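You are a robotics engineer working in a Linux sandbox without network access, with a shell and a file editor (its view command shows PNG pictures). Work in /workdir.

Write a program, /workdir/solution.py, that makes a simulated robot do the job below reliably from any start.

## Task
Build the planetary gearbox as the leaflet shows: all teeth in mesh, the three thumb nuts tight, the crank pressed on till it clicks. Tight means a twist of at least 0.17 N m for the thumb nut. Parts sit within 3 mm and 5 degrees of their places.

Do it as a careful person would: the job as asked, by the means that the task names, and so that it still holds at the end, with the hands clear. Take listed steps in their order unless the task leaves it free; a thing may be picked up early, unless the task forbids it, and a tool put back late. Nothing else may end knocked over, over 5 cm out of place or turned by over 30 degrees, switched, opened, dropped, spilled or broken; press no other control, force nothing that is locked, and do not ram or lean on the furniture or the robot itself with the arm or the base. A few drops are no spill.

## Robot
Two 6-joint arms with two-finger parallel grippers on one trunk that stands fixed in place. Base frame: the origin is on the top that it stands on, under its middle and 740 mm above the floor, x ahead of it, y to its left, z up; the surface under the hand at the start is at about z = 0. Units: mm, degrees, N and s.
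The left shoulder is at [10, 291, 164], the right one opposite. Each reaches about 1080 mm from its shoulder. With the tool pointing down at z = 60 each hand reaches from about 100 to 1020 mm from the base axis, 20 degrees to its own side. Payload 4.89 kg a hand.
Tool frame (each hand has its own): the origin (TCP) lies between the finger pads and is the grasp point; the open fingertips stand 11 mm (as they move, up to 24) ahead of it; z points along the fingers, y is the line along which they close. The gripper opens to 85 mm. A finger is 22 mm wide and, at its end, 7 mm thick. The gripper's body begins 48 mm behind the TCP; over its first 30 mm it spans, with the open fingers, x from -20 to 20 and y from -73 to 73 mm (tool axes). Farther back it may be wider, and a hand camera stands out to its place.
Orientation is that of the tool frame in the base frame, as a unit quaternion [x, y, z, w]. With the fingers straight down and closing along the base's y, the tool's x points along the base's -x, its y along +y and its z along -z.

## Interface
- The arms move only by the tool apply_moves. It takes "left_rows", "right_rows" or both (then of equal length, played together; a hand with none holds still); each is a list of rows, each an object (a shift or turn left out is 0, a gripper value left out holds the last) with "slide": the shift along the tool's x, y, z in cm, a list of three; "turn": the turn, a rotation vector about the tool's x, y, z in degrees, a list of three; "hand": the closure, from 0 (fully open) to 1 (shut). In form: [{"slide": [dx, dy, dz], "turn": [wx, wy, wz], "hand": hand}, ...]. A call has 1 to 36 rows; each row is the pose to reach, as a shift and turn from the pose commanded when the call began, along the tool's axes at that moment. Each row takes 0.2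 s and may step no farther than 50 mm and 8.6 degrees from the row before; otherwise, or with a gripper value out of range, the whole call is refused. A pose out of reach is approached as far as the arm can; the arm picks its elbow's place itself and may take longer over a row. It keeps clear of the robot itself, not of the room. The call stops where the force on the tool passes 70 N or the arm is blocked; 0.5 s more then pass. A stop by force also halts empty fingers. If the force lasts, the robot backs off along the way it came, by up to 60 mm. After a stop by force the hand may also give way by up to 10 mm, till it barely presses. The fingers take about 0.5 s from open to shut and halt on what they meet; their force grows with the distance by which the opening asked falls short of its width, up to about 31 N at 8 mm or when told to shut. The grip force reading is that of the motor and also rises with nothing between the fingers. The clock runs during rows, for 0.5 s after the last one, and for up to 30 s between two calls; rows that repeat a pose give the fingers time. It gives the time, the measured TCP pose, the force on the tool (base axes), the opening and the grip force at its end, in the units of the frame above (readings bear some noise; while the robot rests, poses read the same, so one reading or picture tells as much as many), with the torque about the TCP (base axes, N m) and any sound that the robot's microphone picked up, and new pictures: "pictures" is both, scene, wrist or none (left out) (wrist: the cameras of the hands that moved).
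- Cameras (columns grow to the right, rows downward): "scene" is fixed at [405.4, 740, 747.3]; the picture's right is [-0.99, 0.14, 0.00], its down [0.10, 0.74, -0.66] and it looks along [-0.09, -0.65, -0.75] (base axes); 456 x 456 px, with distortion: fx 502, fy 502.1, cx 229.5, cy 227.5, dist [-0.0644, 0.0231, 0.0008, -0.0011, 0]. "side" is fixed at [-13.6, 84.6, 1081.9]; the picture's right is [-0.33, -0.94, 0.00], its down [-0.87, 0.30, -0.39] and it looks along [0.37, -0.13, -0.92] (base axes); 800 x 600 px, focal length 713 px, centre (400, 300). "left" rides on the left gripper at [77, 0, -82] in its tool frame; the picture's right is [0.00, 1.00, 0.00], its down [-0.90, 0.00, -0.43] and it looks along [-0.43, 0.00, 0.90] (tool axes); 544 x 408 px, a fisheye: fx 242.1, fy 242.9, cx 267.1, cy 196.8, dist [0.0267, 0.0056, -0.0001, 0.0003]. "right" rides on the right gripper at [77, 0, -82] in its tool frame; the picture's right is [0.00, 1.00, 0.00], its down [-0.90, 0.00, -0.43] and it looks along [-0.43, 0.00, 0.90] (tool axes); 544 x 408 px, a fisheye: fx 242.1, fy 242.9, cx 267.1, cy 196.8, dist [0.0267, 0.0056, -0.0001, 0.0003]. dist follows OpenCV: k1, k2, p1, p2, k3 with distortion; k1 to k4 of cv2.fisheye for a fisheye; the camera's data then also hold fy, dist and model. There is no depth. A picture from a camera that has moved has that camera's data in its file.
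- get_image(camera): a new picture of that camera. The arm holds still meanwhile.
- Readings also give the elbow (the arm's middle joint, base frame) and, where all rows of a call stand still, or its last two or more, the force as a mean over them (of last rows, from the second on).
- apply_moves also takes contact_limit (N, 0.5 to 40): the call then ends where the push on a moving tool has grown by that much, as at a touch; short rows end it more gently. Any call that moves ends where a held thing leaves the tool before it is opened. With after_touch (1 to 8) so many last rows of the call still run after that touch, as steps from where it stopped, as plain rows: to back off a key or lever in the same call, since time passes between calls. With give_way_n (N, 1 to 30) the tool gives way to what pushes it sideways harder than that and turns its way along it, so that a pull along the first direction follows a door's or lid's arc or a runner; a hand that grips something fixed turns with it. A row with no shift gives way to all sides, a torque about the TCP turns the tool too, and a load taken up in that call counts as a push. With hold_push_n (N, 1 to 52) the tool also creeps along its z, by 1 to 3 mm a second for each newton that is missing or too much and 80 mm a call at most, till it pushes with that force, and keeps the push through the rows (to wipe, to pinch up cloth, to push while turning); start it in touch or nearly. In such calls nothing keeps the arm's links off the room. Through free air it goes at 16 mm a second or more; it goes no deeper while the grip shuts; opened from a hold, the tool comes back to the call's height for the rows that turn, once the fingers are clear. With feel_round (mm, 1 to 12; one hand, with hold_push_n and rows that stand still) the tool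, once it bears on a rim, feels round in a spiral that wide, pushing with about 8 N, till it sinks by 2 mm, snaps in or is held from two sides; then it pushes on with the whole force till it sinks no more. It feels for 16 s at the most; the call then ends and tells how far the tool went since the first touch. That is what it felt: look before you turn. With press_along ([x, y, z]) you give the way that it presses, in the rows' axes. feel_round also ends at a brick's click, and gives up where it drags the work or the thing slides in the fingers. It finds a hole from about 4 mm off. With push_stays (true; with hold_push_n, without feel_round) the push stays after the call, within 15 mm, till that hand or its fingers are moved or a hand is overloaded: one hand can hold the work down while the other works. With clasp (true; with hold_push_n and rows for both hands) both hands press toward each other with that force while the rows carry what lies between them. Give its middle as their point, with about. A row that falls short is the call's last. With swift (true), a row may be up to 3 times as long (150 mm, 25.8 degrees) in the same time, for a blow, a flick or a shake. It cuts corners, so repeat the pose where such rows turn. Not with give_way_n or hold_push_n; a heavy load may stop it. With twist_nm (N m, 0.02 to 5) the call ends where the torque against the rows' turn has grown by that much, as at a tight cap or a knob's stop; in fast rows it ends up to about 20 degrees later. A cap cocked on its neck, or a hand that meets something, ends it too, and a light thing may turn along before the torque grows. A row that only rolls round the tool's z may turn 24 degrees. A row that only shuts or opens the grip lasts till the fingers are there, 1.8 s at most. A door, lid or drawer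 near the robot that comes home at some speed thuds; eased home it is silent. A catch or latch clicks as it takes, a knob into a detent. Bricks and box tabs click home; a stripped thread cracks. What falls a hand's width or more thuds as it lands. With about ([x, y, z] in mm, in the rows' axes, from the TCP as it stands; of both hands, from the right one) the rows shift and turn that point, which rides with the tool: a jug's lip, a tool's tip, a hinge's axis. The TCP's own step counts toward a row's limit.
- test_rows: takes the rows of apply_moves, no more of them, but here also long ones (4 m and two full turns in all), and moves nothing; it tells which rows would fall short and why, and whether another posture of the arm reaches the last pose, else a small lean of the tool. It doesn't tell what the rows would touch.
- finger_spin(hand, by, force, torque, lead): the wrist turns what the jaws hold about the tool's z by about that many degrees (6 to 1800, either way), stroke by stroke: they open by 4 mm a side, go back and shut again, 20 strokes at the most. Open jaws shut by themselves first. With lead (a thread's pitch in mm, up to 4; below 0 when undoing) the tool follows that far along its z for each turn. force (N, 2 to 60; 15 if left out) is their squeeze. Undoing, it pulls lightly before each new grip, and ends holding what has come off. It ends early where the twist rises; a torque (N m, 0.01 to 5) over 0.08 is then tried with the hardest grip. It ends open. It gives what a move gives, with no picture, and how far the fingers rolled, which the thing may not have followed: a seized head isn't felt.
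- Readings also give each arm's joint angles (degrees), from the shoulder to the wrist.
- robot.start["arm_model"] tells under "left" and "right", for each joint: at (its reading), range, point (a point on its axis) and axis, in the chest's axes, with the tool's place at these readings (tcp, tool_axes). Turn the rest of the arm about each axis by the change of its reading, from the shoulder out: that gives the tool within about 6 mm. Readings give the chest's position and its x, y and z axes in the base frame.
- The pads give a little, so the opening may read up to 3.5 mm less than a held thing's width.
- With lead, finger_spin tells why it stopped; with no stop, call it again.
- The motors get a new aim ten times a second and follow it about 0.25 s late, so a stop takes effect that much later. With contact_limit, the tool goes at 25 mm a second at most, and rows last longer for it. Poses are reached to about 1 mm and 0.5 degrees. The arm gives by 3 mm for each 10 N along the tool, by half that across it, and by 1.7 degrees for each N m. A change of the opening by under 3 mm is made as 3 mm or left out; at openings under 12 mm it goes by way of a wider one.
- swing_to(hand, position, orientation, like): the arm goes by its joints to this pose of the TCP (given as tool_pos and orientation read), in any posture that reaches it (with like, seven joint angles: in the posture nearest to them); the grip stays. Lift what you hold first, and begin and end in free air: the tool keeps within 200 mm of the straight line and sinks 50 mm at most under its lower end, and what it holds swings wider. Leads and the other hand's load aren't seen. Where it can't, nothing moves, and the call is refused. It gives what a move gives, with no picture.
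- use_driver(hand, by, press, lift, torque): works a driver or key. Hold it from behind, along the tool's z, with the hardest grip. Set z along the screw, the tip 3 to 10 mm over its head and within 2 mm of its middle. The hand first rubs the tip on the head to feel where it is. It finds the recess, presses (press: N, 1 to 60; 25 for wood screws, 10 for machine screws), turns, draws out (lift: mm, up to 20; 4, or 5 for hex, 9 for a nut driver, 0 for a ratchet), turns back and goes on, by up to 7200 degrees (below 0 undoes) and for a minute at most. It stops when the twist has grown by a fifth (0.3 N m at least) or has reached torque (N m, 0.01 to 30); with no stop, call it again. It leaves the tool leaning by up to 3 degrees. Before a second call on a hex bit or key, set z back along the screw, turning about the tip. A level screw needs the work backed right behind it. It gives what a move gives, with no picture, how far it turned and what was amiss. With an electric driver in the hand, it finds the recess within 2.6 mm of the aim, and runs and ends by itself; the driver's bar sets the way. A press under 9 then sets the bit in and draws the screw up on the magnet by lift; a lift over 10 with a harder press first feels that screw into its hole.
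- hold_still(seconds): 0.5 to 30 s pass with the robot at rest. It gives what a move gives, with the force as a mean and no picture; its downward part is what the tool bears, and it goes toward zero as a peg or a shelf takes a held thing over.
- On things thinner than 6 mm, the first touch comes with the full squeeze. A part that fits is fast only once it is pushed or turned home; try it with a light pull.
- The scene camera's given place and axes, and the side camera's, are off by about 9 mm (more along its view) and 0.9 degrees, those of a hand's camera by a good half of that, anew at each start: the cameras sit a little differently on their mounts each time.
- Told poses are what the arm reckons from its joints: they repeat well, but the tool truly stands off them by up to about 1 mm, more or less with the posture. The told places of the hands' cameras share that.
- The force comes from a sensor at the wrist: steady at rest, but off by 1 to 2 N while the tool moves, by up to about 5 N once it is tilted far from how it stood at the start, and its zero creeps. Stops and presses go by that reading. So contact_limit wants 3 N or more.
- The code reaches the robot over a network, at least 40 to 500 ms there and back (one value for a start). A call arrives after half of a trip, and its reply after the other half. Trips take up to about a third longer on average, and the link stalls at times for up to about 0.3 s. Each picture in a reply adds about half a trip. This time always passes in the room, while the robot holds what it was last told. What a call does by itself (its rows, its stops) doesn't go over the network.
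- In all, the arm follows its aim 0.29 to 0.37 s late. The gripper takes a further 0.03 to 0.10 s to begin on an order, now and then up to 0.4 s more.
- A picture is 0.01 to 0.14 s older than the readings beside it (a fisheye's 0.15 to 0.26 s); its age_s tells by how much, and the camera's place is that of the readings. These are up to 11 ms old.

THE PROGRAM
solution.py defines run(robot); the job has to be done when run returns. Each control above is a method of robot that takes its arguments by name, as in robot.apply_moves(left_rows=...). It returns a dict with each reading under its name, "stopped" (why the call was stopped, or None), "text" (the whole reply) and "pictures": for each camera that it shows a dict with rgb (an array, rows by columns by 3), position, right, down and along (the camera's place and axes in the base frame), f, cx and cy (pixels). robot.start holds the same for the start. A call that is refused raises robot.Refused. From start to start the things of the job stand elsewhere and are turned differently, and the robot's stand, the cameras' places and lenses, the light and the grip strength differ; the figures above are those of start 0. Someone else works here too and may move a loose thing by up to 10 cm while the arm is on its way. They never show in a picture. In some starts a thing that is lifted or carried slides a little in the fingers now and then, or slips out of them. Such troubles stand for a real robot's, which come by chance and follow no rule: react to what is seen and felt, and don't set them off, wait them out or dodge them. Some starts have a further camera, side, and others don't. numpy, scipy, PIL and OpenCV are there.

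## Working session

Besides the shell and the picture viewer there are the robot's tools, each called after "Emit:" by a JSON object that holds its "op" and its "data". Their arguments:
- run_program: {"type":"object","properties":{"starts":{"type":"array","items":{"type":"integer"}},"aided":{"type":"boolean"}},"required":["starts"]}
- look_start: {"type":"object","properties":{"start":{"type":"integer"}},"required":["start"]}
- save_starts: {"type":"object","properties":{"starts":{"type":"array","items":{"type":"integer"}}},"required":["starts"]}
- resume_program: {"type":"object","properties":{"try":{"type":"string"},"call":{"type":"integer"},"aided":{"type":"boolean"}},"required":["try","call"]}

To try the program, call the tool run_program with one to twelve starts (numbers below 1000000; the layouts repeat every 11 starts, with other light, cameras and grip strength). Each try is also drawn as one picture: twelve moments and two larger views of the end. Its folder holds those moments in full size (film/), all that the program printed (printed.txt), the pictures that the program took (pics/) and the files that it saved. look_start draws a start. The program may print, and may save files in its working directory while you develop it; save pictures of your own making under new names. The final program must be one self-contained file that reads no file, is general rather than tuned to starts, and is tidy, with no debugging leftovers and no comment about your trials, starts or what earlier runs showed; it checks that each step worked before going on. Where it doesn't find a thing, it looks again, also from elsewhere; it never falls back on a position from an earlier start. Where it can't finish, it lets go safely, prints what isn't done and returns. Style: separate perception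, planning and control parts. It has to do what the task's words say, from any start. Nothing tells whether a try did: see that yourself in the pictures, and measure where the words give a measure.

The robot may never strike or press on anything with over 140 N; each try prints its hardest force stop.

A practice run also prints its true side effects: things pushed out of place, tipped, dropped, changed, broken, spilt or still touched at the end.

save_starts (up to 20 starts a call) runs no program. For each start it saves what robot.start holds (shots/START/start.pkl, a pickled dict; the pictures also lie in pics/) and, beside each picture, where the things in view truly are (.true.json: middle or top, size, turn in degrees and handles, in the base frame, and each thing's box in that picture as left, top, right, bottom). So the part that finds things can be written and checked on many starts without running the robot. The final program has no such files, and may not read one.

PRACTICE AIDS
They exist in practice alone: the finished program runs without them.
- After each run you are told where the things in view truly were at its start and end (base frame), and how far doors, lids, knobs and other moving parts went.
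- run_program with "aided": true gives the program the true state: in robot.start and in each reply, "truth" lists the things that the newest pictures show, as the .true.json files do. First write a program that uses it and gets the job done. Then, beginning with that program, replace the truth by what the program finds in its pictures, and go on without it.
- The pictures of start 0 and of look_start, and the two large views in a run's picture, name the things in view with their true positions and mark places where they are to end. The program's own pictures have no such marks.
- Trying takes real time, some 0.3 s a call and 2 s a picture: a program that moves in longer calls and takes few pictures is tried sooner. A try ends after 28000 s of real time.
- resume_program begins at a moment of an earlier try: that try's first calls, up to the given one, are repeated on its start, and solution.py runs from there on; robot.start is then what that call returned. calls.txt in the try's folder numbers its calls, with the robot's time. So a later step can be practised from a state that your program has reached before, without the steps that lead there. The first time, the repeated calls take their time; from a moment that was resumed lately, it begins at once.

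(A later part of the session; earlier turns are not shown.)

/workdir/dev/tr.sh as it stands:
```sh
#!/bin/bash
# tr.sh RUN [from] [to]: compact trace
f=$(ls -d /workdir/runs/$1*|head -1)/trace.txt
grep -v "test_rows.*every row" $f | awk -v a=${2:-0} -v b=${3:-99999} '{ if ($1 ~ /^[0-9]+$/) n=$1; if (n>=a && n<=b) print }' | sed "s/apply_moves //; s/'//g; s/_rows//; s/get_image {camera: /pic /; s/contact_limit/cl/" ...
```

```bash
cd /workdir && W=260 dev/tr.sh 010 80 200
```

```text
81 {left: 10} t=130.3 p=[320.2, -76.0, 101.9] F=[-0.9, -0.1, -0.2] M=[-0.03, -0.11, 0.01] w=12.0 g=30.5  
82 pic left}  
   # base [270.73 -40.16  -0.17] yaw -9.09 tilt 0.01 0.79 243 moved [ 1.87  0.56 -0.61]
84 {left: 5} t=132.6 p=[238.0, -86.9, 110.0] F=[1.0, 0.3, -0.2] M=[-0.06, 0.16, -0.01] w=12.0 g=30.6  
85 pic left}  
   # in hand [-0.47  0.46 -0.11] [ 0.   -0.    0.37] 0.85 750
   # in hand [-0.38  0.37 -0.17] [0.02 0.14 0.37] 0.85 756
   # base [270.75 -40.07   0.13] yaw -9.17 tilt 0.02 0.82 427 moved [0.01 0.08 0.13]
86 {left: 6, cl: 5.0} t=135.6 p=[238.0, -87.1, 89.0] F=[-0.6, -0.9, 0.6] M=[0.09, -0.09, 0.02] w=12.0 g=30.7  
   # hover error [-0.51  0.29 51.27] [-0.13 -0.06  0.01]
87 {left: 36, cl: 5.0} t=143.5 p=[238.0, -87.4, 52.5] F=[-0.1, -0.3, 0.3] M=[0.01, -0.03, 0.03] w=12.0 g=30.4  
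88 {left: 18, cl: 5.0} t=147.6 p=[238.3, -87.3, 37.5] F=[0.7, 0.3, 1.0] M=[-0.03, 0.12, 0.06] w=12.0 g=31.1 STOP row 17 (left hand): TOUCH 
   # short by -0.22559475978042087 at 9.77440524021958 [-0.21  0.09 -0.23] [0.7 0.3 1. ]
89 {left: 1} t=148.7 p=[238.3, -87.3, 37.5] F=[0.3, 0.3, 0.7] M=[-0.04, 0.02, 0.03] w=18.8 g=0.1  
90 {left: 9} t=151.2 p=[238.1, -86.9, 110.3] F=[-0.5, -0.5, 0.1] M=[0.05, -0.07, 0.0] w=19.2 g=0.1  
   # ===== planet carrier checkpoint 90
   # plan planet carrier left False part [269.67 386.17  -0.22] yaw 121.30 tilt 0.00 pick yaw -29 tilt 10 goal [259.93 300.02   0.  ] yaw 76.30 tilt 0.00 tilt 10
92 {left: 21} t=161.7 p=[324.2, 356.0, 89.1] F=[0.1, -0.9, 0.3] M=[0.14, -0.01, 0.0] w=18.8 g=0.1  
93 pic left}  
   # top fit [270.36 386.27   0.24] yaw 1.12 tilt 0.00 0.97 318
   # plan planet carrier left False part [270.36 386.27   0.24] yaw 1.12 tilt 0.00 pick yaw -29 tilt 10 goal [279.93 360.01   0.  ] yaw 91.12 tilt 0.00 tilt 10
95 {left: 4} t=169.4 p=[273.0, 349.1, 79.2] F=[-0.5, -0.5, 0.3] M=[0.07, -0.09, -0.02] w=22.0 g=0.1  
96 pic left}  
   # both fit [270.32 386.31   0.18] yaw 1.13 tilt 0.00 0.94 599
97 {left: 12, cl: 6.0} t=173.0 p=[273.5, 349.3, 34.3] F=[0.0, 0.0, 0.6] M=[-0.01, -0.01, 0.03] w=22.0 g=0.1  
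98 {left: 1} t=174.1 p=[273.5, 349.3, 34.3] F=[-0.1, -0.1, 0.7] M=[-0.02, -0.02, 0.02] w=10.0 g=30.8  
99 pic left}  
   # gripped 10.0 10.0 part off [-0.18 -0.1   0.76] [ 0.13 -0.04  0.13]
   # in hand [-0.17  0.18 -0.05] [ 0.08  0.   -0.46] 0.94 221
   # in hand [-0.07  0.14 -0.22] [-0.02  0.14 -0.52] 0.94 221
100 {left: 6} t=176.5 p=[272.8, 348.9, 79.9] F=[-0.4, -0.4, -0.2] M=[0.06, -0.05, -0.01] w=10.0 g=30.7  
101 pic left}  
   # in hand [-0.19  0.27 -0.04] [ 0.06  0.   -0.34] 0.93 218
   # in hand [-0.19  0.28 -0.06] [-0.12 -0.22 -0.35] 0.93 219
103 {left: 15} t=180.9 p=[317.1, 363.2, 79.9] F=[-1.0, -0.1, 0.9] M=[0.02, -0.17, 0.02] w=10.0 g=30.8  
104 {left: 11, cl: 6.0} t=183.8 p=[317.5, 363.4, 38.9] F=[-0.4, -0.2, 0.1] M=[0.0, -0.03, 0.01] w=10.0 g=31.2  
105 {left: 9, cl: 3.0} t=186.3 p=[317.4, 363.1, 34.7] F=[-0.4, -0.3, 0.3] M=[0.05, -0.05, -0.01] w=10.0 g=30.8  
106 {left: 1} t=187.5 p=[317.3, 363.4, 33.7] F=[-0.2, -0.9, 0.1] M=[0.12, 0.0, -0.01] w=21.6 g=0.2  
107 {left: 9} t=190.0 p=[317.1, 363.1, 109.9] F=[0.4, -0.5, -0.2] M=[0.06, 0.07, -0.03] w=21.6 g=0.0  
   # plan planet carrier left True part [279.93 360.01   0.  ] yaw 91.12 tilt 0.00 pick yaw 1 tilt 0 goal [270.75 -40.07  10.  ] yaw 110.83 tilt 0.00 tilt 0
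109 {left: 11} t=193.2 p=[342.2, 362.1, 89.0] F=[-0.6, -0.5, 0.5] M=[0.06, -0.08, 0.02] w=21.6 g=0.2  
110 pic left}  
   # top fit [280.39 359.92  -0.17] yaw 91.43 tilt 0.00 0.97 326
   # plan planet carrier left True part [280.39 359.92  -0.17] yaw 91.43 tilt 0.00 pick yaw 1 tilt 0 goal [270.75 -40.07  10.  ] yaw 110.83 tilt 0.00 tilt 0
112 {left: 4} t=195.6 p=[310.4, 360.6, 70.6] F=[0.3, -0.6, 0.3] M=[0.09, 0.05, 0.01] w=31.6 g=0.0  
113 pic left}  
   # both fit [280.39 359.96  -0.09] yaw 91.44 tilt 0.00 0.97 605
114 {left: 12, cl: 6.0} t=199.1 p=[310.6, 360.8, 26.3] F=[0.0, 0.1, 1.3] M=[-0.03, 0.0, 0.03] w=31.6 g=0.0  
115 {left: 1} t=200.2 p=[310.6, 360.8, 26.4] F=[-0.3, -0.4, 1.0] M=[0.06, -0.06, 0.02] w=20.0 g=30.5  
116 pic left}  
   # gripped 20.0 20.0 part off [0.27 0.15 0.67] [-0.02 -0.12  0.24]
   # in hand [-0.3   0.04 -0.07] [ 0.    0.   -0.54] 0.92 205
   # in hand [-0.21  0.03 -0.24] [ 0.04  0.23 -0.51] 0.91 205
117 {left: 6} t=202.6 p=[310.1, 360.7, 70.6] F=[-0.7, -0.8, -1.0] M=[0.13, -0.12, 0.0] w=20.0 g=30.8  
118 pic left}  
   # in hand [-0.35  0.05 -0.02] [ 0.   -0.   -0.53] 0.88 196
   # in hand [-0.31  0.06 -0.06] [-0.04  0.14 -0.55] 0.87 194
120 {left: 17} t=207.6 p=[329.0, -17.4, 102.5] F=[-0.1, -0.7, 0.0] M=[0.11, -0.03, 0.0] w=20.0 g=30.3  
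121 pic left}  
   # base [270.75 -39.64   0.25] yaw -9.12 tilt 0.02 0.89 183 moved [0.01 0.44 0.25]
   #     ring gear in base [ 0.04 -0.01 10.07] yaw -0.54 tilt 0.02 0.89 785
123 {left: 3} t=209.6 p=[299.5, -28.1, 108.5] F=[0.1, -0.8, -0.3] M=[0.12, -0.02, -0.01] w=20.0 g=30.6  
124 pic left}  
   # in hand [-0.42  0.14 -0.06] [ 0.    0.   -0.46] 0.94 210
   # in hand [-0.39  0.19 -0.15] [-0.55 -0.02 -0.61] 0.9 200
   # base [270.82 -39.78  -0.  ] yaw -9.11 tilt 0.02 0.81 350 moved [ 0.07 -0.15 -0.  ]
   #     ring gear in base [ 0.01  0.05 10.05] yaw -0.57 tilt 0.02 0.82 1075
125 {left: 10, cl: 5.0} t=213.4 p=[299.0, -28.4, 69.3] F=[0.1, -0.6, 0.8] M=[0.08, 0.02, 0.01] w=20.0 g=31.0  
   # hover error [-0.15  0.57 32.95] [-0.07 -0.01 -0.04]
126 {left: 36, cl: 5.0} t=221.2 p=[299.4, -28.7, 36.0] F=[-0.4, -0.3, 0.5] M=[0.07, -0.07, 0.01] w=20.0 g=30.8 STOP row 36 (left hand): TOUCH 
   # short by -0.3451290970607346 at 9.654870902939265 [ 0.25  0.27 -0.35] [-0.4 -0.3  0.5]
127 {left: 1} t=222.3 p=[299.4, -28.7, 36.0] F=[-0.2, -0.3, 0.3] M=[0.04, -0.03, 0.0] w=26.8 g=0.1  
128 {left: 9} t=224.9 p=[298.8, -28.3, 110.2] F=[-0.2, -1.0, 0.1] M=[0.14, -0.01, -0.01] w=26.8 g=0.0  
   # ===== planet gear checkpoint 128
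   # plan planet gear left True part [364.21 119.87  -0.02] yaw 5.69 tilt 0.00 pick yaw 21 tilt 0 goal [242.89 -17.08  18.  ] yaw -9.11 tilt 0.00 tilt 0
130 {left: 9} t=230.6 p=[422.5, 142.4, 90.9] F=[-0.1, -0.8, 0.5] M=[0.12, -0.03, 0.0] w=26.8 g=0.1  
131 pic left}  
   # top fit [364.55 120.46  -0.13] yaw 4.61 tilt 0.00 0.8 194
   # plan planet gear left True part [364.55 120.46  -0.13] yaw 4.61 tilt 0.00 pick yaw 20 tilt 0 goal [242.89 -17.08  18.  ] yaw -9.11 tilt 0.00 tilt 0
133 {left: 4} t=235.6 p=[364.3, 121.3, 82.6] F=[0.5, -0.5, -0.3] M=[0.07, 0.07, -0.01] w=32.0 g=0.2  
134 pic left}  
   # both fit [364.7  120.11  -0.03] yaw 4.31 tilt 0.00 0.78 360
135 {left: 12, cl: 6.0} t=239.1 p=[364.4, 120.5, 37.5] F=[-0.3, -1.5, 0.6] M=[0.23, -0.04, 0.02] w=32.0 g=0.1  
136 {left: 1} t=240.2 p=[364.4, 120.5, 37.4] F=[0.0, -1.6, 0.9] M=[0.23, -0.02, 0.02] w=19.2 g=30.4  
137 pic left}  
   # gripped 19.2 20.0 part off [-0.33 -0.39 -0.01] [ 0.12 -0.13  0.22]
   # in hand [-0.22  0.32  0.03] [ 0.    0.   -0.66] 0.78 72
   # in hand [-0.68  0.31  0.55] [ 0.01 -0.49 -0.56] 0.78 70
138 {left: 6} t=242.5 p=[364.6, 120.5, 82.7] F=[-0.6, -0.9, 0.0] M=[0.13, -0.08, -0.01] w=19.2 g=31.0  
139 pic left}  
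   # in hand [-0.28  0.31  0.04] [ 0.    0.   -0.81] 1.0 92
   # in hand [-0.67  0.37  0.65] [-0.54  0.22 -0.86] 0.98 89
141 {left: 7} t=245.4 p=[304.5, -10.2, 102.2] F=[0.0, 0.2, -0.5] M=[-0.02, 0.01, 0.0] w=19.2 g=30.9  
142 pic left}  
   # base [270.71 -39.86  -0.14] yaw -9.06 tilt 0.02 0.74 264 moved [-0.11 -0.08 -0.14]
   #     ring gear in base [ 0.04 -0.04 10.09] yaw -0.57 tilt 0.02 0.83 1263
   #     planet carrier in base [ 0.53  0.39 10.29] yaw 120.27 tilt 0.02 0.88 271
144 {left: 4} t=247.8 p=[242.7, -16.4, 120.0] F=[1.0, -0.7, 1.0] M=[0.12, 0.15, 0.01] w=19.2 g=30.6  
145 pic left}  
   # in hand [-0.23  0.96 -0.03] [ 0.01  0.01 -2.16] 0.87 80
   # in hand [ 0.3   1.11 -0.62] [-0.6   0.71 -2.74] 0.93 87
   # base [270.85 -39.88  -0.19] yaw -9.12 tilt 0.02 0.76 505 moved [ 0.15 -0.02 -0.19]
   #     ring gear in base [ 0.   -0.07  9.96] yaw -0.51 tilt 0.02 0.82 2019
   #     planet carrier in base [ 0.71  0.65 10.87] yaw 119.86 tilt 0.02 0.75 265
146 {left: 11, cl: 5.0} t=252.0 p=[242.9, -15.9, 79.1] F=[-0.1, -0.9, 0.8] M=[0.1, 0.0, 0.03] w=19.2 g=30.3  
   # hover error [-0.64  0.7  23.37] [ 0.24 -0.24  0.04]
147 {left: 26, cl: 5.0} t=257.7 p=[243.4, -16.4, 55.5] F=[0.3, -0.4, 0.6] M=[0.05, 0.04, 0.03] w=19.2 g=30.9 STOP row 25 (left hand): TOUCH 
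   # short by -0.22507008245580806 at 17.774929917544192 [-0.14  0.2  -0.23] [ 0.3 -0.4  0.6]
148 {left: 1} t=258.8 p=[243.4, -16.4, 55.4] F=[0.3, -0.5, 0.6] M=[0.07, 0.04, 0.03] w=27.2 g=0.0  
149 {left: 7} t=260.9 p=[243.9, -16.5, 109.8] F=[0.7, -0.5, 0.2] M=[0.08, 0.1, 0.01] w=27.2 g=0.1  
   # ===== planet gear checkpoint 149
   # plan planet gear right True part [456.38 -54.77   0.01] yaw 28.27 tilt 0.00 pick yaw -2 tilt 0 goal [265.87 -74.88  18.  ] yaw 21.17 tilt 0.00 tilt 0
151 {left: 22} t=269.6 p=[480.1, 520.4, 329.9] F=[-0.3, -0.8, 0.6] M=[0.11, -0.07, 0.01] w=27.2 g=0.0  
153 {right: 20} t=274.7 p=[518.9, -56.5, 90.4] F=[0.3, 0.1, 0.7] M=[-0.02, 0.05, 0.02] w=85.2 g=0.1  
154 pic right}  
   # top fit [456.65 -51.91  -0.12] yaw -0.49 tilt 0.00 0.7 161
   # plan planet gear right True part [456.65 -51.91  -0.12] yaw -0.49 tilt 0.00 pick yaw 0 tilt 0 goal [265.87 -74.88  18.  ] yaw -8.83 tilt 0.00 tilt 0
156 {right: 4} t=280.0 p=[456.7, -52.2, 81.7] F=[0.5, -0.4, 0.2] M=[0.04, 0.06, 0.0] w=32.4 g=0.1  
157 pic right}  
   # both fit [456.66 -52.11   0.28] yaw -0.36 tilt 0.00 0.76 335
158 {right: 12, cl: 6.0} t=283.5 p=[456.3, -51.9, 37.1] F=[0.0, 0.4, 0.6] M=[-0.05, 0.0, 0.02] w=32.0 g=0.1  
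159 {right: 1} t=284.6 p=[456.3, -51.9, 37.2] F=[0.2, -0.1, 0.7] M=[0.03, 0.04, 0.02] w=20.0 g=30.9  
160 pic right}  
   # gripped 20.0 20.0 part off [-0.51 -0.21 -0.24] [-0.07  0.22  0.32]
   # in hand [-0.59 -0.28  0.02] [-0.   -0.   -0.18] 0.74 63
   # in hand [-0.9  -0.43  0.57] [0.65 0.46 0.28] 0.71 62
161 {right: 6} t=286.9 p=[456.7, -52.6, 82.0] F=[-0.3, 0.3, -0.5] M=[-0.05, -0.04, -0.01] w=20.0 g=31.1  
162 pic right}  
   # in hand [-0.8  -0.37  0.01] [0.   0.   0.05] 0.81 70
   # in hand [-1.04 -0.33  0.4 ] [-0.06  0.15 -0.02] 0.79 68
164 {right: 11} t=291.2 p=[314.4, -114.8, 101.7] F=[-0.2, 0.0, 0.0] M=[0.0, -0.04, 0.01] w=20.0 g=31.1  
165 pic right}  
   # base [269.29 -40.04  -0.53] yaw -9.29 tilt 0.03 0.76 256 moved [-1.56 -0.16 -0.53]
   #     ring gear in base [ 0.03  0.15 10.47] yaw -0.52 tilt 0.02 0.78 1222
   #     planet carrier in base [ 0.09  0.58 10.38] yaw 118.68 tilt 0.02 0.95 226
   #     planet gear in base [-30.54  19.16  18.16] yaw 1.65 tilt 0.02 0.6 122
167 {right: 7} t=294.4 p=[261.9, -75.5, 118.6] F=[0.7, -0.6, -0.2] M=[0.08, 0.09, -0.01] w=20.0 g=31.1  
168 pic right}  
   # in hand [-0.48  0.32 -0.02] [-0.01 -0.   -0.91] 0.8 68
   # in hand [-0.15  0.33 -0.92] [-0.17 -1.5  -1.11] 0.77 68
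   # base [269.38 -40.29  -0.34] yaw -9.36 tilt 0.03 0.76 505 moved [ 0.09 -0.25 -0.34]
   #     ring gear in base [-0.06  0.21 10.42] yaw -0.49 tilt 0.02 0.75 1914
   #     planet carrier in base [ 0.23  0.59 10.48] yaw 119.21 tilt 0.02 0.77 291
   #     planet gear in base [-30.56  19.01  18.72] yaw 1.61 tilt 0.02 0.63 248
169 {right: 11, cl: 5.0} t=298.7 p=[263.1, -75.4, 77.5] F=[-0.1, -0.1, 0.3] M=[-0.01, -0.02, 0.02] w=20.0 g=30.9  
   # hover error [ 0.38 -0.3  22.  ] [ 0.08 -0.14  0.11]
170 {right: 27, cl: 5.0} t=304.3 p=[262.4, -75.6, 55.4] F=[0.1, 0.0, 1.0] M=[-0.01, 0.03, 0.01] w=20.0 g=31.2 STOP row 25 (right hand): TOUCH 
   # short by -0.09500999984706482 at 17.904990000152935 [-0.32 -0.5  -0.1 ] [0.1 0.  1. ]
171 {right: 1} t=305.4 p=[262.4, -75.7, 55.4] F=[0.1, 0.1, 0.5] M=[-0.01, 0.02, 0.0] w=26.8 g=0.1  
172 {right: 7} t=307.6 p=[261.9, -76.1, 110.0] F=[0.2, 0.2, -0.1] M=[-0.04, 0.03, -0.01] w=26.8 g=0.1  
   # ===== planet gear checkpoint 172
   # plan planet gear left True part [423.82 222.24  -0.01] yaw 13.38 tilt 0.00 pick yaw -2 tilt 0 goal [303.57 -27.53  18.  ] yaw 22.23 tilt 0.00 tilt 0
174 {right: 19} t=313.5 p=[480.3, -519.0, 330.6] F=[0.3, 0.0, 0.1] M=[0.0, 0.05, -0.01] w=26.8 g=0.1  
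176 {left: 14} t=317.2 p=[486.4, 220.1, 91.8] F=[-0.3, -0.5, 0.7] M=[0.09, -0.05, 0.03] w=27.2 g=0.1  
177 pic left}  
   # top fit [424.94 222.63  -0.13] yaw 13.83 tilt 0.00 0.77 189
   # plan planet gear left True part [424.94 222.63  -0.13] yaw 13.83 tilt 0.00 pick yaw -1 tilt 0 goal [303.57 -27.53  18.  ] yaw 22.23 tilt 0.00 tilt 0
179 {left: 4} t=320.4 p=[425.3, 222.3, 83.5] F=[0.0, -1.2, 0.9] M=[0.2, 0.02, 0.03] w=32.4 g=0.1  
180 pic left}  
   # both fit [424.89 222.44   0.99] yaw 13.70 tilt 0.00 0.81 377
181 {left: 12, cl: 6.0} t=323.9 p=[425.2, 221.8, 38.5] F=[0.1, -0.6, 0.5] M=[0.07, 0.01, 0.01] w=32.4 g=0.0  
182 {left: 1} t=325.0 p=[425.2, 221.8, 38.5] F=[0.2, -0.8, 0.8] M=[0.1, 0.0, 0.01] w=19.2 g=30.9  
183 pic left}  
   # gripped 19.2 20.0 part off [0.53 0.78 0.61] [-0.18  0.26 -0.16]
   # in hand [-0.36  0.27  0.02] [-0.   -0.   -0.33] 0.83 83
   # in hand [-0.7   0.07  0.52] [1.4  0.2  0.19] 0.87 80
184 {left: 6} t=327.4 p=[424.8, 221.9, 83.5] F=[-0.6, -0.7, 0.4] M=[0.11, -0.09, -0.02] w=19.2 g=30.4  
185 pic left}  
   # in hand [-0.42  0.1   0.03] [-0.   -0.   -0.71] 0.95 93
   # in hand [-0.8   0.26  0.56] [-0.88 -0.13 -1.12] 0.97 95
187 {left: 10} t=330.8 p=[365.7, -20.1, 104.3] F=[-0.4, -1.0, -0.3] M=[0.13, -0.04, 0.0] w=19.2 g=31.3  
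188 pic left}  
   # base [270.37 -40.05   0.09] yaw -9.15 tilt 0.03 0.79 207 moved [0.98 0.25 0.09]
   #     ring gear in base [0.34 0.04 9.94] yaw -0.35 tilt 0.02 0.82 923
   #     planet carrier in base [0.28 0.16 9.69] yaw 118.67 tilt 0.02 0.95 140
   #     planet gear in base [-30.25  18.55  18.16] yaw 1.44 tilt 0.02 0.74 89
   #     planet gear in base [ -0.47 -36.09  18.22] yaw 1.60 tilt 0.03 0.8 162
190 {left: 4} t=333.4 p=[305.3, -27.6, 120.2] F=[0.1, -1.0, 0.6] M=[0.14, 0.0, 0.01] w=19.2 g=30.6  
191 pic left}  
   # in hand [-0.18  0.35  0.01] [-0.   -0.   -0.51] 0.85 86
   # in hand [-0.08  0.12 -0.01] [1.74 0.3  0.05] 0.82 79
   # base [270.61 -40.11  -0.36] yaw -9.19 tilt 0.03 0.74 432 moved [ 0.24 -0.07 -0.36]
   #     ring gear in base [ 0.34  0.12 10.07] yaw -0.30 tilt 0.02 0.79 1788
   #     planet carrier in base [ 0.29  0.24 10.45] yaw 118.81 tilt 0.02 0.86 208
   #     planet gear in base [-30.04  18.56  19.22] yaw 1.67 tilt 0.02 0.69 228
   #     planet gear in base [ -0.5  -35.81  19.14] yaw 1.62 tilt 0.03 0.72 280
192 {left: 11, cl: 5.0} t=337.8 p=[304.9, -28.0, 79.0] F=[-0.3, -0.4, 0.9] M=[0.07, -0.06, 0.02] w=19.2 g=30.4  
   # hover error [-0.3  -0.23 22.66] [-0.05 -0.19 -0.24]
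193 {left: 26, cl: 5.0} t=343.4 p=[305.6, -27.5, 56.4] F=[-0.2, -0.5, 1.0] M=[0.07, -0.03, 0.03] w=19.2 g=30.6 STOP row 25 (left hand): TOUCH 
   # short by 0.05761185142018377 at 18.057611851420184 [0.4  0.27 0.06] [-0.2 -0.5  1. ]
194 {left: 1} t=344.5 p=[305.6, -27.5, 56.4] F=[0.1, -0.1, 0.9] M=[0.03, 0.01, 0.03] w=27.2 g=0.1  
195 {left: 7} t=346.6 p=[305.2, -27.4, 109.7] F=[-0.2, -0.1, 0.0] M=[0.01, -0.04, -0.01] w=27.2 g=0.1  
   # ===== sun gear checkpoint 195
   # plan sun gear left True part [482.68 331.84   0.03] yaw 2.13 tilt 0.00 pick yaw 2 tilt 0 goal [270.61 -40.11  18.  ] yaw 1.05 tilt 0.00 tilt 0
197 {left: 15} t=351.1 p=[545.6, 333.9, 95.5] F=[-0.1, -1.5, 0.4] M=[0.19, -0.04, 0.01] w=27.2 g=0.0  
198 pic left}  
   # top fit [483.53 331.83  -0.22] yaw 32.06 tilt 0.00 0.91 226
   # plan sun gear left True part [483.53 331.83  -0.22] yaw 32.06 tilt 0.00 pick yaw 2 tilt 0 goal [270.61 -40.11  18.  ] yaw 31.05 tilt 0.00 tilt 0
200 {left: 4} t=353.8 p=[483.6, 332.0, 93.9] F=[-0.1, -0.6, 0.6] M=[0.1, -0.01, 0.01] w=30.4 g=0.1  
```

```bash
cd /workdir && W=250 dev/tr.sh 010 200 400 | grep -v "^   #     \|in hand\|pic " | cut -c1-220
```

```text
200 {left: 4} t=353.8 p=[483.6, 332.0, 93.9] F=[-0.1, -0.6, 0.6] M=[0.1, -0.01, 0.01] w=30.4 g=0.1  
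   # both fit [483.56 331.64  -0.3 ] yaw 32.04 tilt 0.00 0.82 385
202 {left: 12, cl: 6.0} t=357.3 p=[483.5, 331.6, 49.3] F=[0.2, -1.2, 1.2] M=[0.18, 0.05, 0.03] w=30.4 g=0.1  
203 {left: 1} t=358.4 p=[483.5, 331.6, 49.5] F=[0.1, -1.4, 1.5] M=[0.21, 0.01, 0.03] w=17.6 g=30.9  
   # gripped 17.6 18.0 part off [0.24 0.41 0.71] [-0.05  0.15  0.08]
205 {left: 6} t=360.8 p=[483.1, 331.5, 94.9] F=[0.4, -0.1, 0.4] M=[0.01, 0.05, -0.01] w=17.6 g=30.8  
208 {left: 15} t=365.2 p=[333.3, -38.6, 103.3] F=[0.4, -0.7, 0.6] M=[0.1, 0.05, 0.01] w=17.6 g=31.4  
   # base [270.95 -39.76  -0.1 ] yaw -9.23 tilt 0.03 0.75 221 moved [ 0.34  0.35 -0.1 ]
211 {left: 4} t=368.0 p=[270.5, -39.3, 133.4] F=[0.5, -0.3, 0.2] M=[0.06, 0.06, 0.03] w=17.6 g=31.1  
   # base [270.87 -39.85  -0.46] yaw -9.29 tilt 0.03 0.76 514 moved [-0.08 -0.1  -0.46]
213 {left: 11, cl: 5.0} t=372.5 p=[270.6, -39.8, 92.7] F=[-0.5, 0.1, 1.0] M=[0.01, -0.07, 0.03] w=17.6 g=30.8  
   # hover error [-0.38  0.06 24.7 ] [-0.41 -0.19  0.04]
214 {left: 28, cl: 5.0} t=378.9 p=[271.2, -39.9, 67.4] F=[-0.2, -0.1, 1.4] M=[0.05, 0.0, 0.02] w=17.6 g=30.5 STOP row 28 (left hand): TOUCH 
   # short by -0.6019240093672806 at 17.39807599063272 [ 0.22 -0.04 -0.6 ] [-0.2 -0.1  1.4]
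215 {left: 1} t=380.1 p=[271.2, -39.9, 67.4] F=[0.2, 0.0, 0.6] M=[-0.01, 0.03, 0.02] w=24.4 g=0.1  
216 {left: 6} t=382.0 p=[270.9, -39.8, 112.4] F=[-0.1, -0.3, 0.0] M=[0.03, -0.04, 0.01] w=24.4 g=0.1  
   # ===== spacer checkpoint 216
   # plan spacer right False part [ 228.57 -286.18   -0.01] yaw 7.77 tilt 0.00 pick yaw 8 tilt 10 goal [ 319.99 -200.01    0.  ] yaw 7.77 tilt 0.00 tilt 10
218 {left: 23} t=393.9 p=[480.0, 520.2, 328.8] F=[0.7, -0.5, 0.5] M=[0.08, 0.09, 0.0] w=24.4 g=0.1  
220 {right: 14} t=397.6 p=[292.0, -276.3, 90.1] F=[0.5, -0.3, 0.3] M=[0.05, 0.06, 0.0] w=26.8 g=0.1  
   # top fit [ 229.09 -284.88   -0.03] yaw 3.11 tilt 0.00 1.0 58
   # plan spacer right False part [ 229.09 -284.88   -0.03] yaw 3.11 tilt 0.00 pick yaw 3 tilt 10 goal [ 319.99 -200.01    0.  ] yaw 3.11 tilt 0.00 tilt 10
223 {right: 4} t=404.9 p=[233.3, -285.0, 72.6] F=[0.8, 0.2, -0.6] M=[-0.03, 0.13, 0.01] w=26.8 g=0.0  
   # both fit [ 229.1  -285.11    0.64] yaw 3.18 tilt 0.00 1.0 134
225 {right: 12, cl: 6.0} t=408.4 p=[233.2, -285.1, 27.4] F=[0.0, -0.3, -0.6] M=[0.03, 0.01, -0.02] w=26.8 g=0.1  
226 {right: 1} t=409.5 p=[233.2, -285.1, 27.4] F=[-0.2, -0.6, -0.8] M=[0.07, -0.02, -0.01] w=14.8 g=31.1  
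   # gripped 14.8 15.0 part off [ 0.66 -0.1  -0.32] [-0.01  0.3  -0.43]
228 {right: 6} t=411.8 p=[232.5, -285.1, 72.8] F=[0.4, -0.8, -1.4] M=[0.1, 0.09, -0.03] w=14.8 g=30.9  
231 {right: 6} t=414.4 p=[324.5, -199.9, 72.1] F=[-0.2, -0.2, -0.9] M=[0.01, 0.0, -0.01] w=14.8 g=31.1  
232 {right: 11, cl: 6.0} t=417.3 p=[324.5, -200.1, 31.4] F=[-0.2, -0.1, -0.5] M=[0.0, -0.02, -0.01] w=14.8 g=30.9  
233 {right: 9, cl: 3.0} t=420.0 p=[325.0, -199.9, 27.5] F=[0.3, -0.4, -0.1] M=[0.05, 0.03, -0.01] w=14.8 g=30.8 STOP row 9 (right hand): TOUCH 
234 {right: 1} t=421.1 p=[324.9, -199.9, 27.4] F=[-0.1, -0.4, -0.5] M=[0.05, -0.01, -0.01] w=26.8 g=0.0  
235 {right: 9} t=423.7 p=[324.0, -199.9, 109.8] F=[0.3, -0.5, -1.5] M=[0.06, 0.09, -0.04] w=26.8 g=0.0  
   # plan spacer right True part [ 319.99 -200.01    0.  ] yaw 3.11 tilt 0.00 pick yaw 3 tilt 0 goal [282.08  28.73  30.  ] yaw 0.00 tilt 0.00 tilt 0
237 {right: 4} t=429.6 p=[382.8, -197.3, 90.2] F=[-0.4, 0.0, 0.0] M=[0.01, -0.06, -0.01] w=26.8 g=0.0  
   # top fit [ 320.93 -200.33   -0.03] yaw 3.29 tilt 0.00 1.0 59
   # plan spacer right True part [ 320.93 -200.33   -0.03] yaw 3.29 tilt 0.00 pick yaw 3 tilt 0 goal [282.08  28.73  30.  ] yaw 0.00 tilt 0.00 tilt 0
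240 {right: 4} t=436.0 p=[321.3, -200.1, 71.1] F=[0.3, 0.0, 0.7] M=[0.01, 0.05, 0.0] w=26.8 g=0.1  
   # both fit [ 320.87 -200.48    0.96] yaw 3.11 tilt 0.00 1.0 138
242 {right: 12, cl: 6.0} t=439.5 p=[321.7, -200.4, 26.3] F=[0.0, -0.2, 0.3] M=[0.02, 0.0, 0.02] w=26.8 g=0.0  
243 {right: 1} t=440.6 p=[321.7, -200.4, 26.3] F=[-0.2, -0.1, 0.2] M=[0.03, -0.03, 0.02] w=14.8 g=30.7  
   # gripped 14.8 15.0 part off [ 0.64 -0.19  0.34] [ 0.14  0.07 -0.19]
245 {right: 6} t=442.9 p=[321.4, -200.6, 71.3] F=[0.0, -0.4, -0.4] M=[0.05, 0.0, -0.01] w=14.8 g=30.6  
248 {right: 10} t=446.4 p=[345.9, 28.3, 112.8] F=[-0.1, 0.0, 0.1] M=[0.0, -0.03, -0.02] w=14.8 g=30.7  
   # base [268.56 -40.45   0.42] yaw -9.35 tilt 0.03 0.76 245 moved [-2.31 -0.59  0.42]
251 {right: 4} t=449.0 p=[280.4, 28.7, 108.6] F=[0.5, 0.1, 0.1] M=[-0.02, 0.07, -0.02] w=14.8 g=30.0  
   # base [268.94 -41.05  -0.15] yaw -8.85 tilt 0.03 0.68 463 moved [ 0.38 -0.6  -0.15]
253 {right: 6, cl: 5.0} t=452.8 p=[280.5, 27.6, 87.1] F=[0.2, 0.1, 0.3] M=[-0.02, 0.03, 0.01] w=14.8 g=30.4  
   # hover error [ 0.25 -0.02 30.41] [ 0.2  -0.16  0.08]
254 {right: 34, cl: 5.0} t=460.3 p=[280.9, 28.0, 56.4] F=[-0.2, -0.1, 0.8] M=[0.02, -0.05, 0.01] w=14.8 g=30.4 STOP row 34 (right hand): TOUCH 
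   # short by -0.29457682114090034 at 29.7054231788591 [ 0.65  0.38 -0.29] [-0.2 -0.1  0.8]
255 {right: 1} t=461.4 p=[280.9, 28.0, 56.3] F=[-0.5, -0.2, 0.4] M=[0.02, -0.08, 0.0] w=21.6 g=0.0  
256 {right: 7} t=463.6 p=[280.4, 27.6, 109.9] F=[-0.2, 0.3, -0.1] M=[-0.05, -0.03, 0.0] w=21.6 g=0.1  
   # ===== spacer checkpoint 256
   # plan spacer right False part [ 275.11 -309.78   -0.01] yaw 9.84 tilt 0.00 pick yaw -5 tilt 5 goal [ 319.99 -240.01    0.  ] yaw 9.84 tilt 0.00 tilt 5
258 {right: 15} t=470.4 p=[336.5, -315.4, 89.3] F=[0.0, 0.3, 0.6] M=[-0.05, 0.02, 0.01] w=21.6 g=0.1  
   # top fit [ 275.99 -308.6    -0.04] yaw -3.06 tilt 0.00 1.0 59
   # plan spacer right False part [ 275.99 -308.6    -0.04] yaw -3.06 tilt 0.00 pick yaw -3 tilt 5 goal [ 319.99 -240.01    0.  ] yaw -3.06 tilt 0.00 tilt 5
261 {right: 4} t=474.1 p=[277.0, -308.8, 72.4] F=[0.1, -0.1, -0.3] M=[0.01, 0.01, -0.02] w=26.8 g=0.0  
   # both fit [ 275.97 -308.81    0.45] yaw -3.32 tilt 0.00 0.99 136
263 {right: 12, cl: 6.0} t=477.6 p=[277.3, -308.9, 27.5] F=[0.2, -0.4, 0.3] M=[0.05, 0.03, -0.02] w=26.8 g=0.1  
264 {right: 1} t=478.7 p=[277.3, -308.9, 27.5] F=[0.2, -0.2, -0.1] M=[0.03, 0.03, -0.01] w=14.4 g=30.8  
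   # gripped 14.4 15.0 part off [-0.44 -0.13 -0.72] [ 0.33  0.15 -0.35]
266 {right: 6} t=481.0 p=[276.7, -308.6, 72.1] F=[0.4, -0.3, -0.6] M=[0.03, 0.07, -0.02] w=14.4 g=31.1  
269 {right: 5} t=483.3 p=[321.0, -240.1, 72.6] F=[0.2, -0.3, 0.2] M=[0.03, 0.02, -0.01] w=14.4 g=30.9  
270 {right: 11, cl: 6.0} t=486.2 p=[321.6, -240.0, 32.2] F=[0.1, -0.7, 0.0] M=[0.09, 0.01, -0.02] w=14.4 g=30.7  
271 {right: 9, cl: 3.0} t=488.9 p=[321.5, -240.1, 27.4] F=[0.3, -0.3, 0.1] M=[0.04, 0.02, 0.0] w=14.4 g=30.4 STOP row 9 (right hand): TOUCH 
272 {right: 1} t=490.0 p=[321.5, -240.1, 27.4] F=[0.5, -0.4, 0.1] M=[0.05, 0.06, 0.0] w=27.6 g=0.0  
273 {right: 9} t=492.5 p=[321.0, -240.2, 110.0] F=[0.0, 0.0, -0.4] M=[-0.02, -0.01, -0.02] w=27.6 g=0.0  
   # plan spacer right True part [ 319.99 -240.01    0.  ] yaw -3.06 tilt 0.00 pick yaw -3 tilt 0 goal [204.12 -66.12  30.  ] yaw 0.00 tilt 0.00 tilt 0
275 {right: 4} t=496.1 p=[382.9, -244.1, 89.9] F=[-0.5, 0.0, 0.2] M=[-0.01, -0.06, -0.01] w=27.6 g=0.1  
   # top fit [ 320.33 -240.35   -0.03] yaw 3.63 tilt 0.00 1.0 57
   # plan spacer right True part [ 320.33 -240.35   -0.03] yaw 3.63 tilt 0.00 pick yaw 4 tilt 0 goal [204.12 -66.12  30.  ] yaw 0.00 tilt 0.00 tilt 0
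278 {right: 4} t=499.9 p=[320.9, -240.5, 71.1] F=[0.2, 0.1, 0.2] M=[0.0, 0.03, 0.0] w=27.6 g=0.1  
   # both fit [ 320.25 -240.51    1.51] yaw 3.46 tilt 0.00 1.0 137
280 {right: 12, cl: 6.0} t=503.3 p=[320.7, -240.5, 26.2] F=[0.0, 0.7, 0.3] M=[-0.09, -0.03, 0.0] w=27.6 g=0.2  
281 {right: 1} t=504.5 p=[320.7, -240.4, 26.3] F=[0.2, 0.6, 0.7] M=[-0.08, 0.01, 0.01] w=14.8 g=31.2  
   # gripped 14.8 15.0 part off [ 0.44 -0.31  0.42] [ 0.34  0.2  -0.03]
283 {right: 6} t=506.8 p=[320.1, -240.5, 70.9] F=[-0.2, -0.2, -0.1] M=[0.02, -0.04, -0.02] w=14.8 g=31.1  
286 {right: 8} t=509.9 p=[267.8, -65.9, 112.4] F=[0.1, 0.0, 0.0] M=[0.01, 0.0, 0.0] w=14.8 g=30.6  
   # base [269.34 -40.85  -0.3 ] yaw -9.25 tilt 0.03 0.89 250 moved [ 0.39  0.2  -0.3 ]
289 {right: 4} t=512.6 p=[205.3, -66.0, 108.9] F=[0.1, 0.2, -0.1] M=[-0.02, 0.01, -0.02] w=14.8 g=30.9  
   # base [269.11 -40.94   0.47] yaw -9.36 tilt 0.03 0.85 405 moved [-0.23 -0.09  0.47]
291 {right: 6, cl: 5.0} t=516.2 p=[205.5, -65.7, 87.9] F=[-0.2, 0.1, 0.7] M=[-0.01, -0.03, 0.02] w=14.8 g=30.6  
   # hover error [ 1.07 -0.25 31.13] [ 0.35 -0.15 -0.31]
292 {right: 34, cl: 5.0} t=523.8 p=[205.8, -65.0, 56.2] F=[0.3, -0.3, 0.7] M=[0.04, 0.01, -0.01] w=14.8 g=30.9 STOP row 34 (right hand): TOUCH 
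   # short by -0.5692717469824231 at 29.430728253017577 [ 1.37  0.45 -0.57] [ 0.3 -0.3  0.7]
293 {right: 1} t=525.0 p=[205.8, -65.0, 56.2] F=[-0.2, 0.0, 0.4] M=[-0.01, -0.04, 0.0] w=21.6 g=0.1  
294 {right: 7} t=527.1 p=[205.3, -65.5, 110.0] F=[-0.1, 0.2, -0.2] M=[-0.03, -0.02, -0.02] w=21.6 g=0.1  
   # ===== spacer checkpoint 294
   # plan spacer right True part [ 436.32 -454.35   -0.01] yaw 6.94 tilt 0.00 pick yaw 7 tilt 0 goal [322.85 -85.02  30.  ] yaw 0.00 tilt 0.00 tilt 0
296 {right: 18} t=532.5 p=[498.2, -447.6, 90.0] F=[0.1, 0.0, 0.3] M=[0.01, 0.01, 0.0] w=21.6 g=0.0  
   # top fit [ 437.62 -453.47   -0.03] yaw -2.66 tilt 0.00 1.0 58
   # plan spacer right True part [ 437.62 -453.47   -0.03] yaw -2.66 tilt 0.00 pick yaw 12 tilt 0 goal [322.85 -85.02  30.  ] yaw 0.00 tilt 0.00 tilt 0
299 {right: 4} t=535.1 p=[437.4, -453.7, 70.9] F=[0.4, 0.0, 0.6] M=[0.01, 0.06, -0.01] w=26.8 g=0.1  
   # both fit [ 437.59 -453.62    0.72] yaw -2.81 tilt 0.00 1.0 136
301 {right: 12, cl: 6.0} t=538.5 p=[437.6, -454.3, 26.2] F=[-0.3, 0.0, 0.5] M=[0.0, -0.04, 0.01] w=26.8 g=0.0  
302 {right: 1} t=539.7 p=[437.6, -454.3, 26.2] F=[-0.2, 0.3, 0.4] M=[-0.05, -0.03, 0.0] w=14.4 g=30.9  
   # gripped 14.4 15.0 part off [-0.19  0.42  0.08] [ 0.31  0.31 -0.22]
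304 {right: 6} t=541.9 p=[437.2, -453.9, 71.3] F=[0.0, -0.1, -0.3] M=[0.02, 0.0, -0.01] w=14.4 g=30.9  
307 {right: 15} t=546.3 p=[384.1, -69.5, 113.0] F=[0.2, 0.4, -0.4] M=[-0.06, 0.03, 0.01] w=14.4 g=30.7  
   # base [268.94 -40.36  -0.26] yaw -9.60 tilt 0.03 0.88 205 moved [-0.17  0.58 -0.26]
310 {right: 4} t=549.1 p=[322.0, -84.5, 108.2] F=[0.3, -0.2, 0.4] M=[0.03, 0.05, -0.01] w=14.4 g=31.3  
   # base [269.18 -40.37  -0.  ] yaw -9.14 tilt 0.03 0.78 388 moved [ 0.23 -0.   -0.  ]
312 {right: 6, cl: 5.0} t=552.2 p=[322.6, -84.3, 87.2] F=[-0.4, 0.2, 0.7] M=[-0.03, -0.07, 0.0] w=14.4 g=30.9  
   # hover error [-0.16  0.02 30.77] [ 0.26 -0.28 -0.07]
313 {right: 34, cl: 5.0} t=559.5 p=[322.7, -84.2, 56.0] F=[-0.3, -0.3, 1.1] M=[0.06, -0.06, 0.01] w=14.4 g=30.5 STOP row 33 (right hand): TOUCH 
   # short by -0.42568800483103075 at 29.57431199516897 [-0.06  0.12 -0.43] [-0.3 -0.3  1.1]
314 {right: 1} t=560.7 p=[322.7, -84.2, 56.0] F=[-0.1, -0.5, 0.9] M=[0.07, -0.02, 0.01] w=22.4 g=0.0  
315 {right: 7} t=562.8 p=[322.4, -83.9, 110.1] F=[-0.2, 0.2, -0.2] M=[-0.05, -0.04, -0.01] w=22.4 g=0.1  
   # ===== bearing bridge checkpoint 315
   # plan bearing bridge right True part [ 388.39 -321.2    -0.04] yaw 95.55 tilt 0.00 pick yaw 21 tilt 0 goal [269.18 -40.37  45.  ] yaw 110.86 tilt 0.00 tilt 0
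317 {right: 10} t=566.3 p=[444.2, -300.5, 110.7] F=[0.0, -0.1, 0.1] M=[0.01, 0.0, -0.01] w=22.4 g=0.0  
   # top fit [ 389.42 -320.6     0.21] yaw 95.55 tilt 0.00 0.84 984
   # plan bearing bridge right True part [ 389.42 -320.6     0.21] yaw 95.55 tilt 0.00 pick yaw 21 tilt 0 goal [269.18 -40.37  45.  ] yaw 110.86 tilt 0.00 tilt 0
320 {right: 4} t=568.8 p=[388.8, -320.4, 74.8] F=[0.7, 0.2, 0.5] M=[-0.03, 0.1, 0.0] w=43.6 g=0.2  
   # both fit [ 389.53 -320.75    0.5 ] yaw 95.57 tilt 0.00 0.8 1553
322 {right: 12, cl: 6.0} t=572.5 p=[389.1, -320.3, 30.0] F=[0.0, -0.5, 0.5] M=[0.06, -0.01, 0.0] w=43.6 g=0.1  
323 {right: 1} t=574.2 p=[389.1, -320.2, 30.1] F=[-0.5, -0.1, 1.1] M=[-0.01, -0.1, 0.0] w=30.8 g=30.6  
   # gripped 30.8 31.0 part off [-0.15 -0.86  0.46] [-0.15  0.4  -0.28]
325 {right: 6} t=576.7 p=[388.4, -320.3, 74.7] F=[0.2, 0.0, -0.3] M=[0.01, 0.05, -0.02] w=30.8 g=31.0  
328 {right: 14} t=581.2 p=[320.9, -3.6, 128.3] F=[0.0, -0.1, -0.2] M=[0.01, -0.02, 0.0] w=30.8 g=30.9  
   # base [269.27 -40.98  -0.14] yaw -8.99 tilt 0.03 0.74 216 moved [ 0.1  -0.62 -0.14]
331 {right: 4} t=583.7 p=[268.9, -41.6, 111.7] F=[0.2, 0.0, 0.0] M=[-0.01, 0.03, 0.0] w=30.8 g=30.6  
   # base [269.28 -40.82   0.81] yaw -9.85 tilt 0.03 0.94 390 moved [0.01 0.17 0.81]
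333 {right: 6, cl: 5.0} t=587.8 p=[269.3, -41.5, 91.9] F=[-0.5, 0.0, 0.1] M=[-0.01, -0.08, 0.0] w=30.8 g=31.1  
   # hover error [ 0.32 -0.48 16.35] [-0.04 -0.17 -0.44]
334 {right: 20, cl: 5.0} t=590.1 p=[269.7, -41.3, 87.8] F=[0.2, -0.1, 1.1] M=[0.01, 0.02, 0.04] w=30.8 g=30.9 STOP row 8 (right hand): TOUCH 
   # short by 12.252795908494164 at 57.252795908494164 [ 0.72 -0.28 12.25] [ 0.2 -0.1  1.1]
335 {right: 3, hold_push_n: 8.0, feel_round: 2.0} t=595.3 p=[269.6, -40.9, 74.2] F=[-0.3, -0.7, 1.2] M=[-0.03, 0.0, 0.02] w=30.4 g=29.9 STOP row 3 (right hand): it sank and bears again, or is held from two sides; the com
   # after feel -1.34720409150583 [ 0.62  0.12 -1.35] [-0.36  0.81  1.96] [-0.3 -0.7  1.2]
336 {right: 2, cl: 5.0} t=596.8 p=[269.7, -40.8, 74.2] F=[-0.5, -0.6, 1.1] M=[0.0, -0.08, 0.02] w=30.4 g=29.7 STOP row 2 (right hand): TOUCH 
   # short by -1.34720409150583 at 43.65279590849417 [ 0.72  0.22 -1.35] [-0.5 -0.6  1.1]
337 {right: 1} t=597.9 p=[269.7, -40.8, 74.1] F=[-0.2, -0.2, 0.2] M=[0.04, -0.03, 0.01] w=37.6 g=0.1  
338 {right: 6} t=599.8 p=[269.2, -41.0, 119.1] F=[-0.4, 0.6, -0.4] M=[-0.07, -0.06, 0.0] w=37.6 g=0.0  
   # ===== thumb nut checkpoint 338
   # plan thumb nut left True part [456.78  52.65  -0.02] yaw 0.98 tilt 0.00 pick yaw 1 tilt 0 goal [281.17  27.66  50.  ] yaw 0.00 tilt 0.00 tilt 0
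340 {right: 20} t=607.9 p=[480.6, -520.5, 327.9] F=[0.2, 0.5, 0.2] M=[-0.07, 0.04, -0.02] w=37.6 g=0.0  
342 {left: 22} t=613.4 p=[520.7, 52.0, 93.2] F=[-0.3, -0.4, 0.1] M=[0.07, -0.05, 0.02] w=24.4 g=0.0  
   # top fit [457.54  52.97  -0.08] yaw -0.56 tilt 0.00 0.98 130
   # plan thumb nut left True part [457.54  52.97  -0.08] yaw -0.56 tilt 0.00 pick yaw -1 tilt 0 goal [281.17  27.66  50.  ] yaw 0.00 tilt 0.00 tilt 0
345 {left: 4} t=617.7 p=[457.6, 53.2, 71.7] F=[0.6, -0.8, 0.1] M=[0.12, 0.07, 0.01] w=35.6 g=0.1  
   # both fit [457.54  52.89  -0.02] yaw -0.28 tilt 0.00 0.99 255
347 {left: 12, cl: 6.0} t=621.1 p=[458.0, 52.4, 26.5] F=[-0.1, -0.4, 0.5] M=[0.05, -0.03, 0.02] w=35.6 g=0.0  
348 {left: 1} t=622.3 p=[457.9, 52.5, 26.5] F=[0.1, -0.3, 0.8] M=[0.06, 0.0, 0.02] w=23.2 g=31.4  
   # gripped 23.2 23.5 part off [ 0.51  0.54 -0.28] [-0.23  0.08 -0.03]
350 {left: 6} t=624.6 p=[457.4, 52.8, 71.8] F=[-0.2, -0.7, -0.5] M=[0.09, -0.04, 0.0] w=23.2 g=30.6  
353 {left: 6} t=627.3 p=[343.7, 27.5, 131.3] F=[0.0, 0.1, 0.4] M=[-0.02, 0.01, 0.02] w=23.2 g=30.9  
   # base [270.51 -39.7    0.2 ] yaw -12.79 tilt 0.03 0.8 184 moved [1.23 1.12 0.2 ]
356 {left: 4} t=630.7 p=[287.0, 28.1, 107.7] F=[0.1, -1.2, 0.0] M=[0.18, 0.0, 0.03] w=23.2 g=30.7  
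   # base [270.51 -39.77  -0.18] yaw -11.35 tilt 0.03 0.78 365 moved [-0.01 -0.07 -0.18]
358 {left: 6, cl: 5.0} t=635.1 p=[284.3, 28.2, 88.4] F=[-0.5, -1.2, 0.2] M=[0.18, -0.06, 0.02] w=23.2 g=31.1  
   # hover error [-0.36 -0.17 11.59] [-0.46 -0.26  0.26]
359 {left: 14, cl: 5.0} t=636.9 p=[284.1, 28.3, 84.5] F=[0.5, -0.1, 1.3] M=[-0.01, 0.08, 0.03] w=23.2 g=31.3 STOP row 6 (left hand): TOUCH 
   # short by 7.689402854305058 at 57.68940285430506 [-0.56 -0.07  7.69] [ 0.5 -0.1  1.3]
   # checkpoint 359
   # Traceback (most recent call last):
  File "solution.py", line 1521, in run
    _main(_REC)
    ~~~~~^^^^^^
  File "solution.py", line 1480, in run
    Job(robot).run()
    ~~~~~~~~~~~~~~^^
  File "solution.py", line 1476, in run
    self.mount(kind)
    ~~~~~~~~~~^^^^^^
  File "solution.py", line 1469, in mount
    return self.insert(arm, plan)
           ~~~~~~~~~~~^^^^^^^^^^^
  File "solution.py", line 1451, in insert
    raise Setback(stop here)
<run_path>.Setback: stop here
```

```bash
cd /workdir && W=420 dev/tr.sh 008 | grep -B4 -A6 -i "left the tool" | head -40; grep -h "finger_spin" runs/01[1-5]*/trace.txt | cut -c1-600 | head -12
```

```text
77 {left: 6} t=158.9 p=[329.0, 246.0, 72.9] F=[-0.5, 0.2, -1.0] M=[0.0, -0.05, 0.0] w=12.0 g=43.1 
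78 pic left}  
   # in hand [-0.63 -0.43  0.62] [ 0.   -0.   -0.34] 0.78 722
   # in hand [-0.83 -0.65  0.98] [ 0.25 -0.19 -0.27] 0.78 724
80 {left: 12} t=162.8 p=[352.0, 167.5, 104.2] F=[0.1, 0.8, 0.2] M=[-0.13, 0.02, 0.0] w=0.0 g=33.9 STOP row 5 (left hand): the held thing left the tool; the commanded pose is now the measured one | stopped in row 5 (left hand): the held thing left the tool; the commanded pose is now the measured one
82 {left: 9} t=166.3 p=[332.3, -24.6, 102.9] F=[0.0, 0.8, 0.1] M=[-0.12, 0.01, 0.01] w=0.0 g=34.3 
83 pic left}  
   # base [275.    -1.52   1.25] yaw 41.05 tilt 0.01 0.76 265 moved [-0.32 -2.2   0.04]
85 {left: 7} t=170.0 p=[268.6, 55.2, 109.2] F=[0.3, 0.3, -0.2] M=[-0.05, 0.05, 0.02] w=0.0 g=34.5 
86 {left: 5} t=172.2 p=[268.6, 54.9, 89.3] F=[-0.2, 0.7, 0.3] M=[-0.09, -0.03, 0.04] w=0.0 g=34.0 
87 pic left}  
5 finger_spin {'hand': 'left', 'by': 360, 'lead': 1.0, 'force': 15} t=663.7 p=[280.7, 29.0, 81.2] F=[-0.2, -0.5, 0.5] M=[0.07, -0.03, 0.03] w=35.2 g=0.0  fingers rolled: 360.0 | strokes: 3
7 finger_spin {'hand': 'left', 'by': 360, 'lead': 1.0, 'force': 15} t=691.9 p=[280.8, 29.8, 80.1] F=[0.0, -0.9, 0.2] M=[0.13, -0.03, 0.01] w=35.2 g=0.1  fingers rolled: 360.0 | strokes: 3
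9 finger_spin {'hand': 'left', 'by': 360, 'lead': 1.0, 'force': 15} t=719.4 p=[281.9, 30.1, 79.6] F=[0.1, -0.6, 0.4] M=[0.07, 0.0, 0.03] w=35.2 g=0.0  fingers rolled: 360.0 | strokes: 3
11 finger_spin {'hand': 'left', 'by': 360, 'lead': 1.0, 'force': 15} t=746.5 p=[281.8, 30.3, 79.5] F=[-0.3, -0.5, 0.6] M=[0.08, -0.04, 0.03] w=35.2 g=0.1  fingers rolled: 360.0 | strokes: 3
1 finger_spin {'hand': 'left', 'by': 900, 'lead': 1.0, 'force': 15, 'torque': 0.25} t=811.1 p=[281.6, 31.2, 76.1] F=[0.1, -0.9, 0.3] M=[0.13, 0.0, 0.01] w=35.2 g=0.0 STOP the twist at the wrist rose to the torque asked for fingers rolled: 731.0 | strokes: 7 | stopped: the twist at the wrist rose to the torque asked for
3 finger_spin {'hand': 'left', 'by': 900, 'lead': 1.0, 'force': 15, 'torque': 0.25} t=823.6 p=[282.0, 31.3, 76.1] F=[-0.3, -0.9, 0.4] M=[0.11, -0.05, 0.04] w=35.2 g=0.1 STOP the twist at the wrist rose to the torque asked for fingers rolled: 1.0 | strokes: 2 | stopped: the twist at the wrist rose to the torque asked for
1 finger_spin {'hand': 'left', 'by': 900, 'lead': 1.0, 'force': 15, 'torque': 0.25} t=811.1 p=[282.1, 31.4, 76.2] F=[0.1, -0.9, 0.3] M=[0.13, 0.0, 0.01] w=35.2 g=0.1 STOP the twist at the wrist rose to the torque asked for fingers rolled: 731.0 | strokes: 7 | stopped: the twist at the wrist rose to the torque asked for
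38 finger_spin {'hand': 'left', 'by': 120, 'lead': 1.0, 'force': 40, 'torque': 0.4} t=862.0 p=[283.4, 30.6, 77.1] F=[-0.1, -0.6, 0.2] M=[0.07, -0.02, 0.03] w=36.0 g=0.1  fingers rolled: 120.0 | strokes: 3
```

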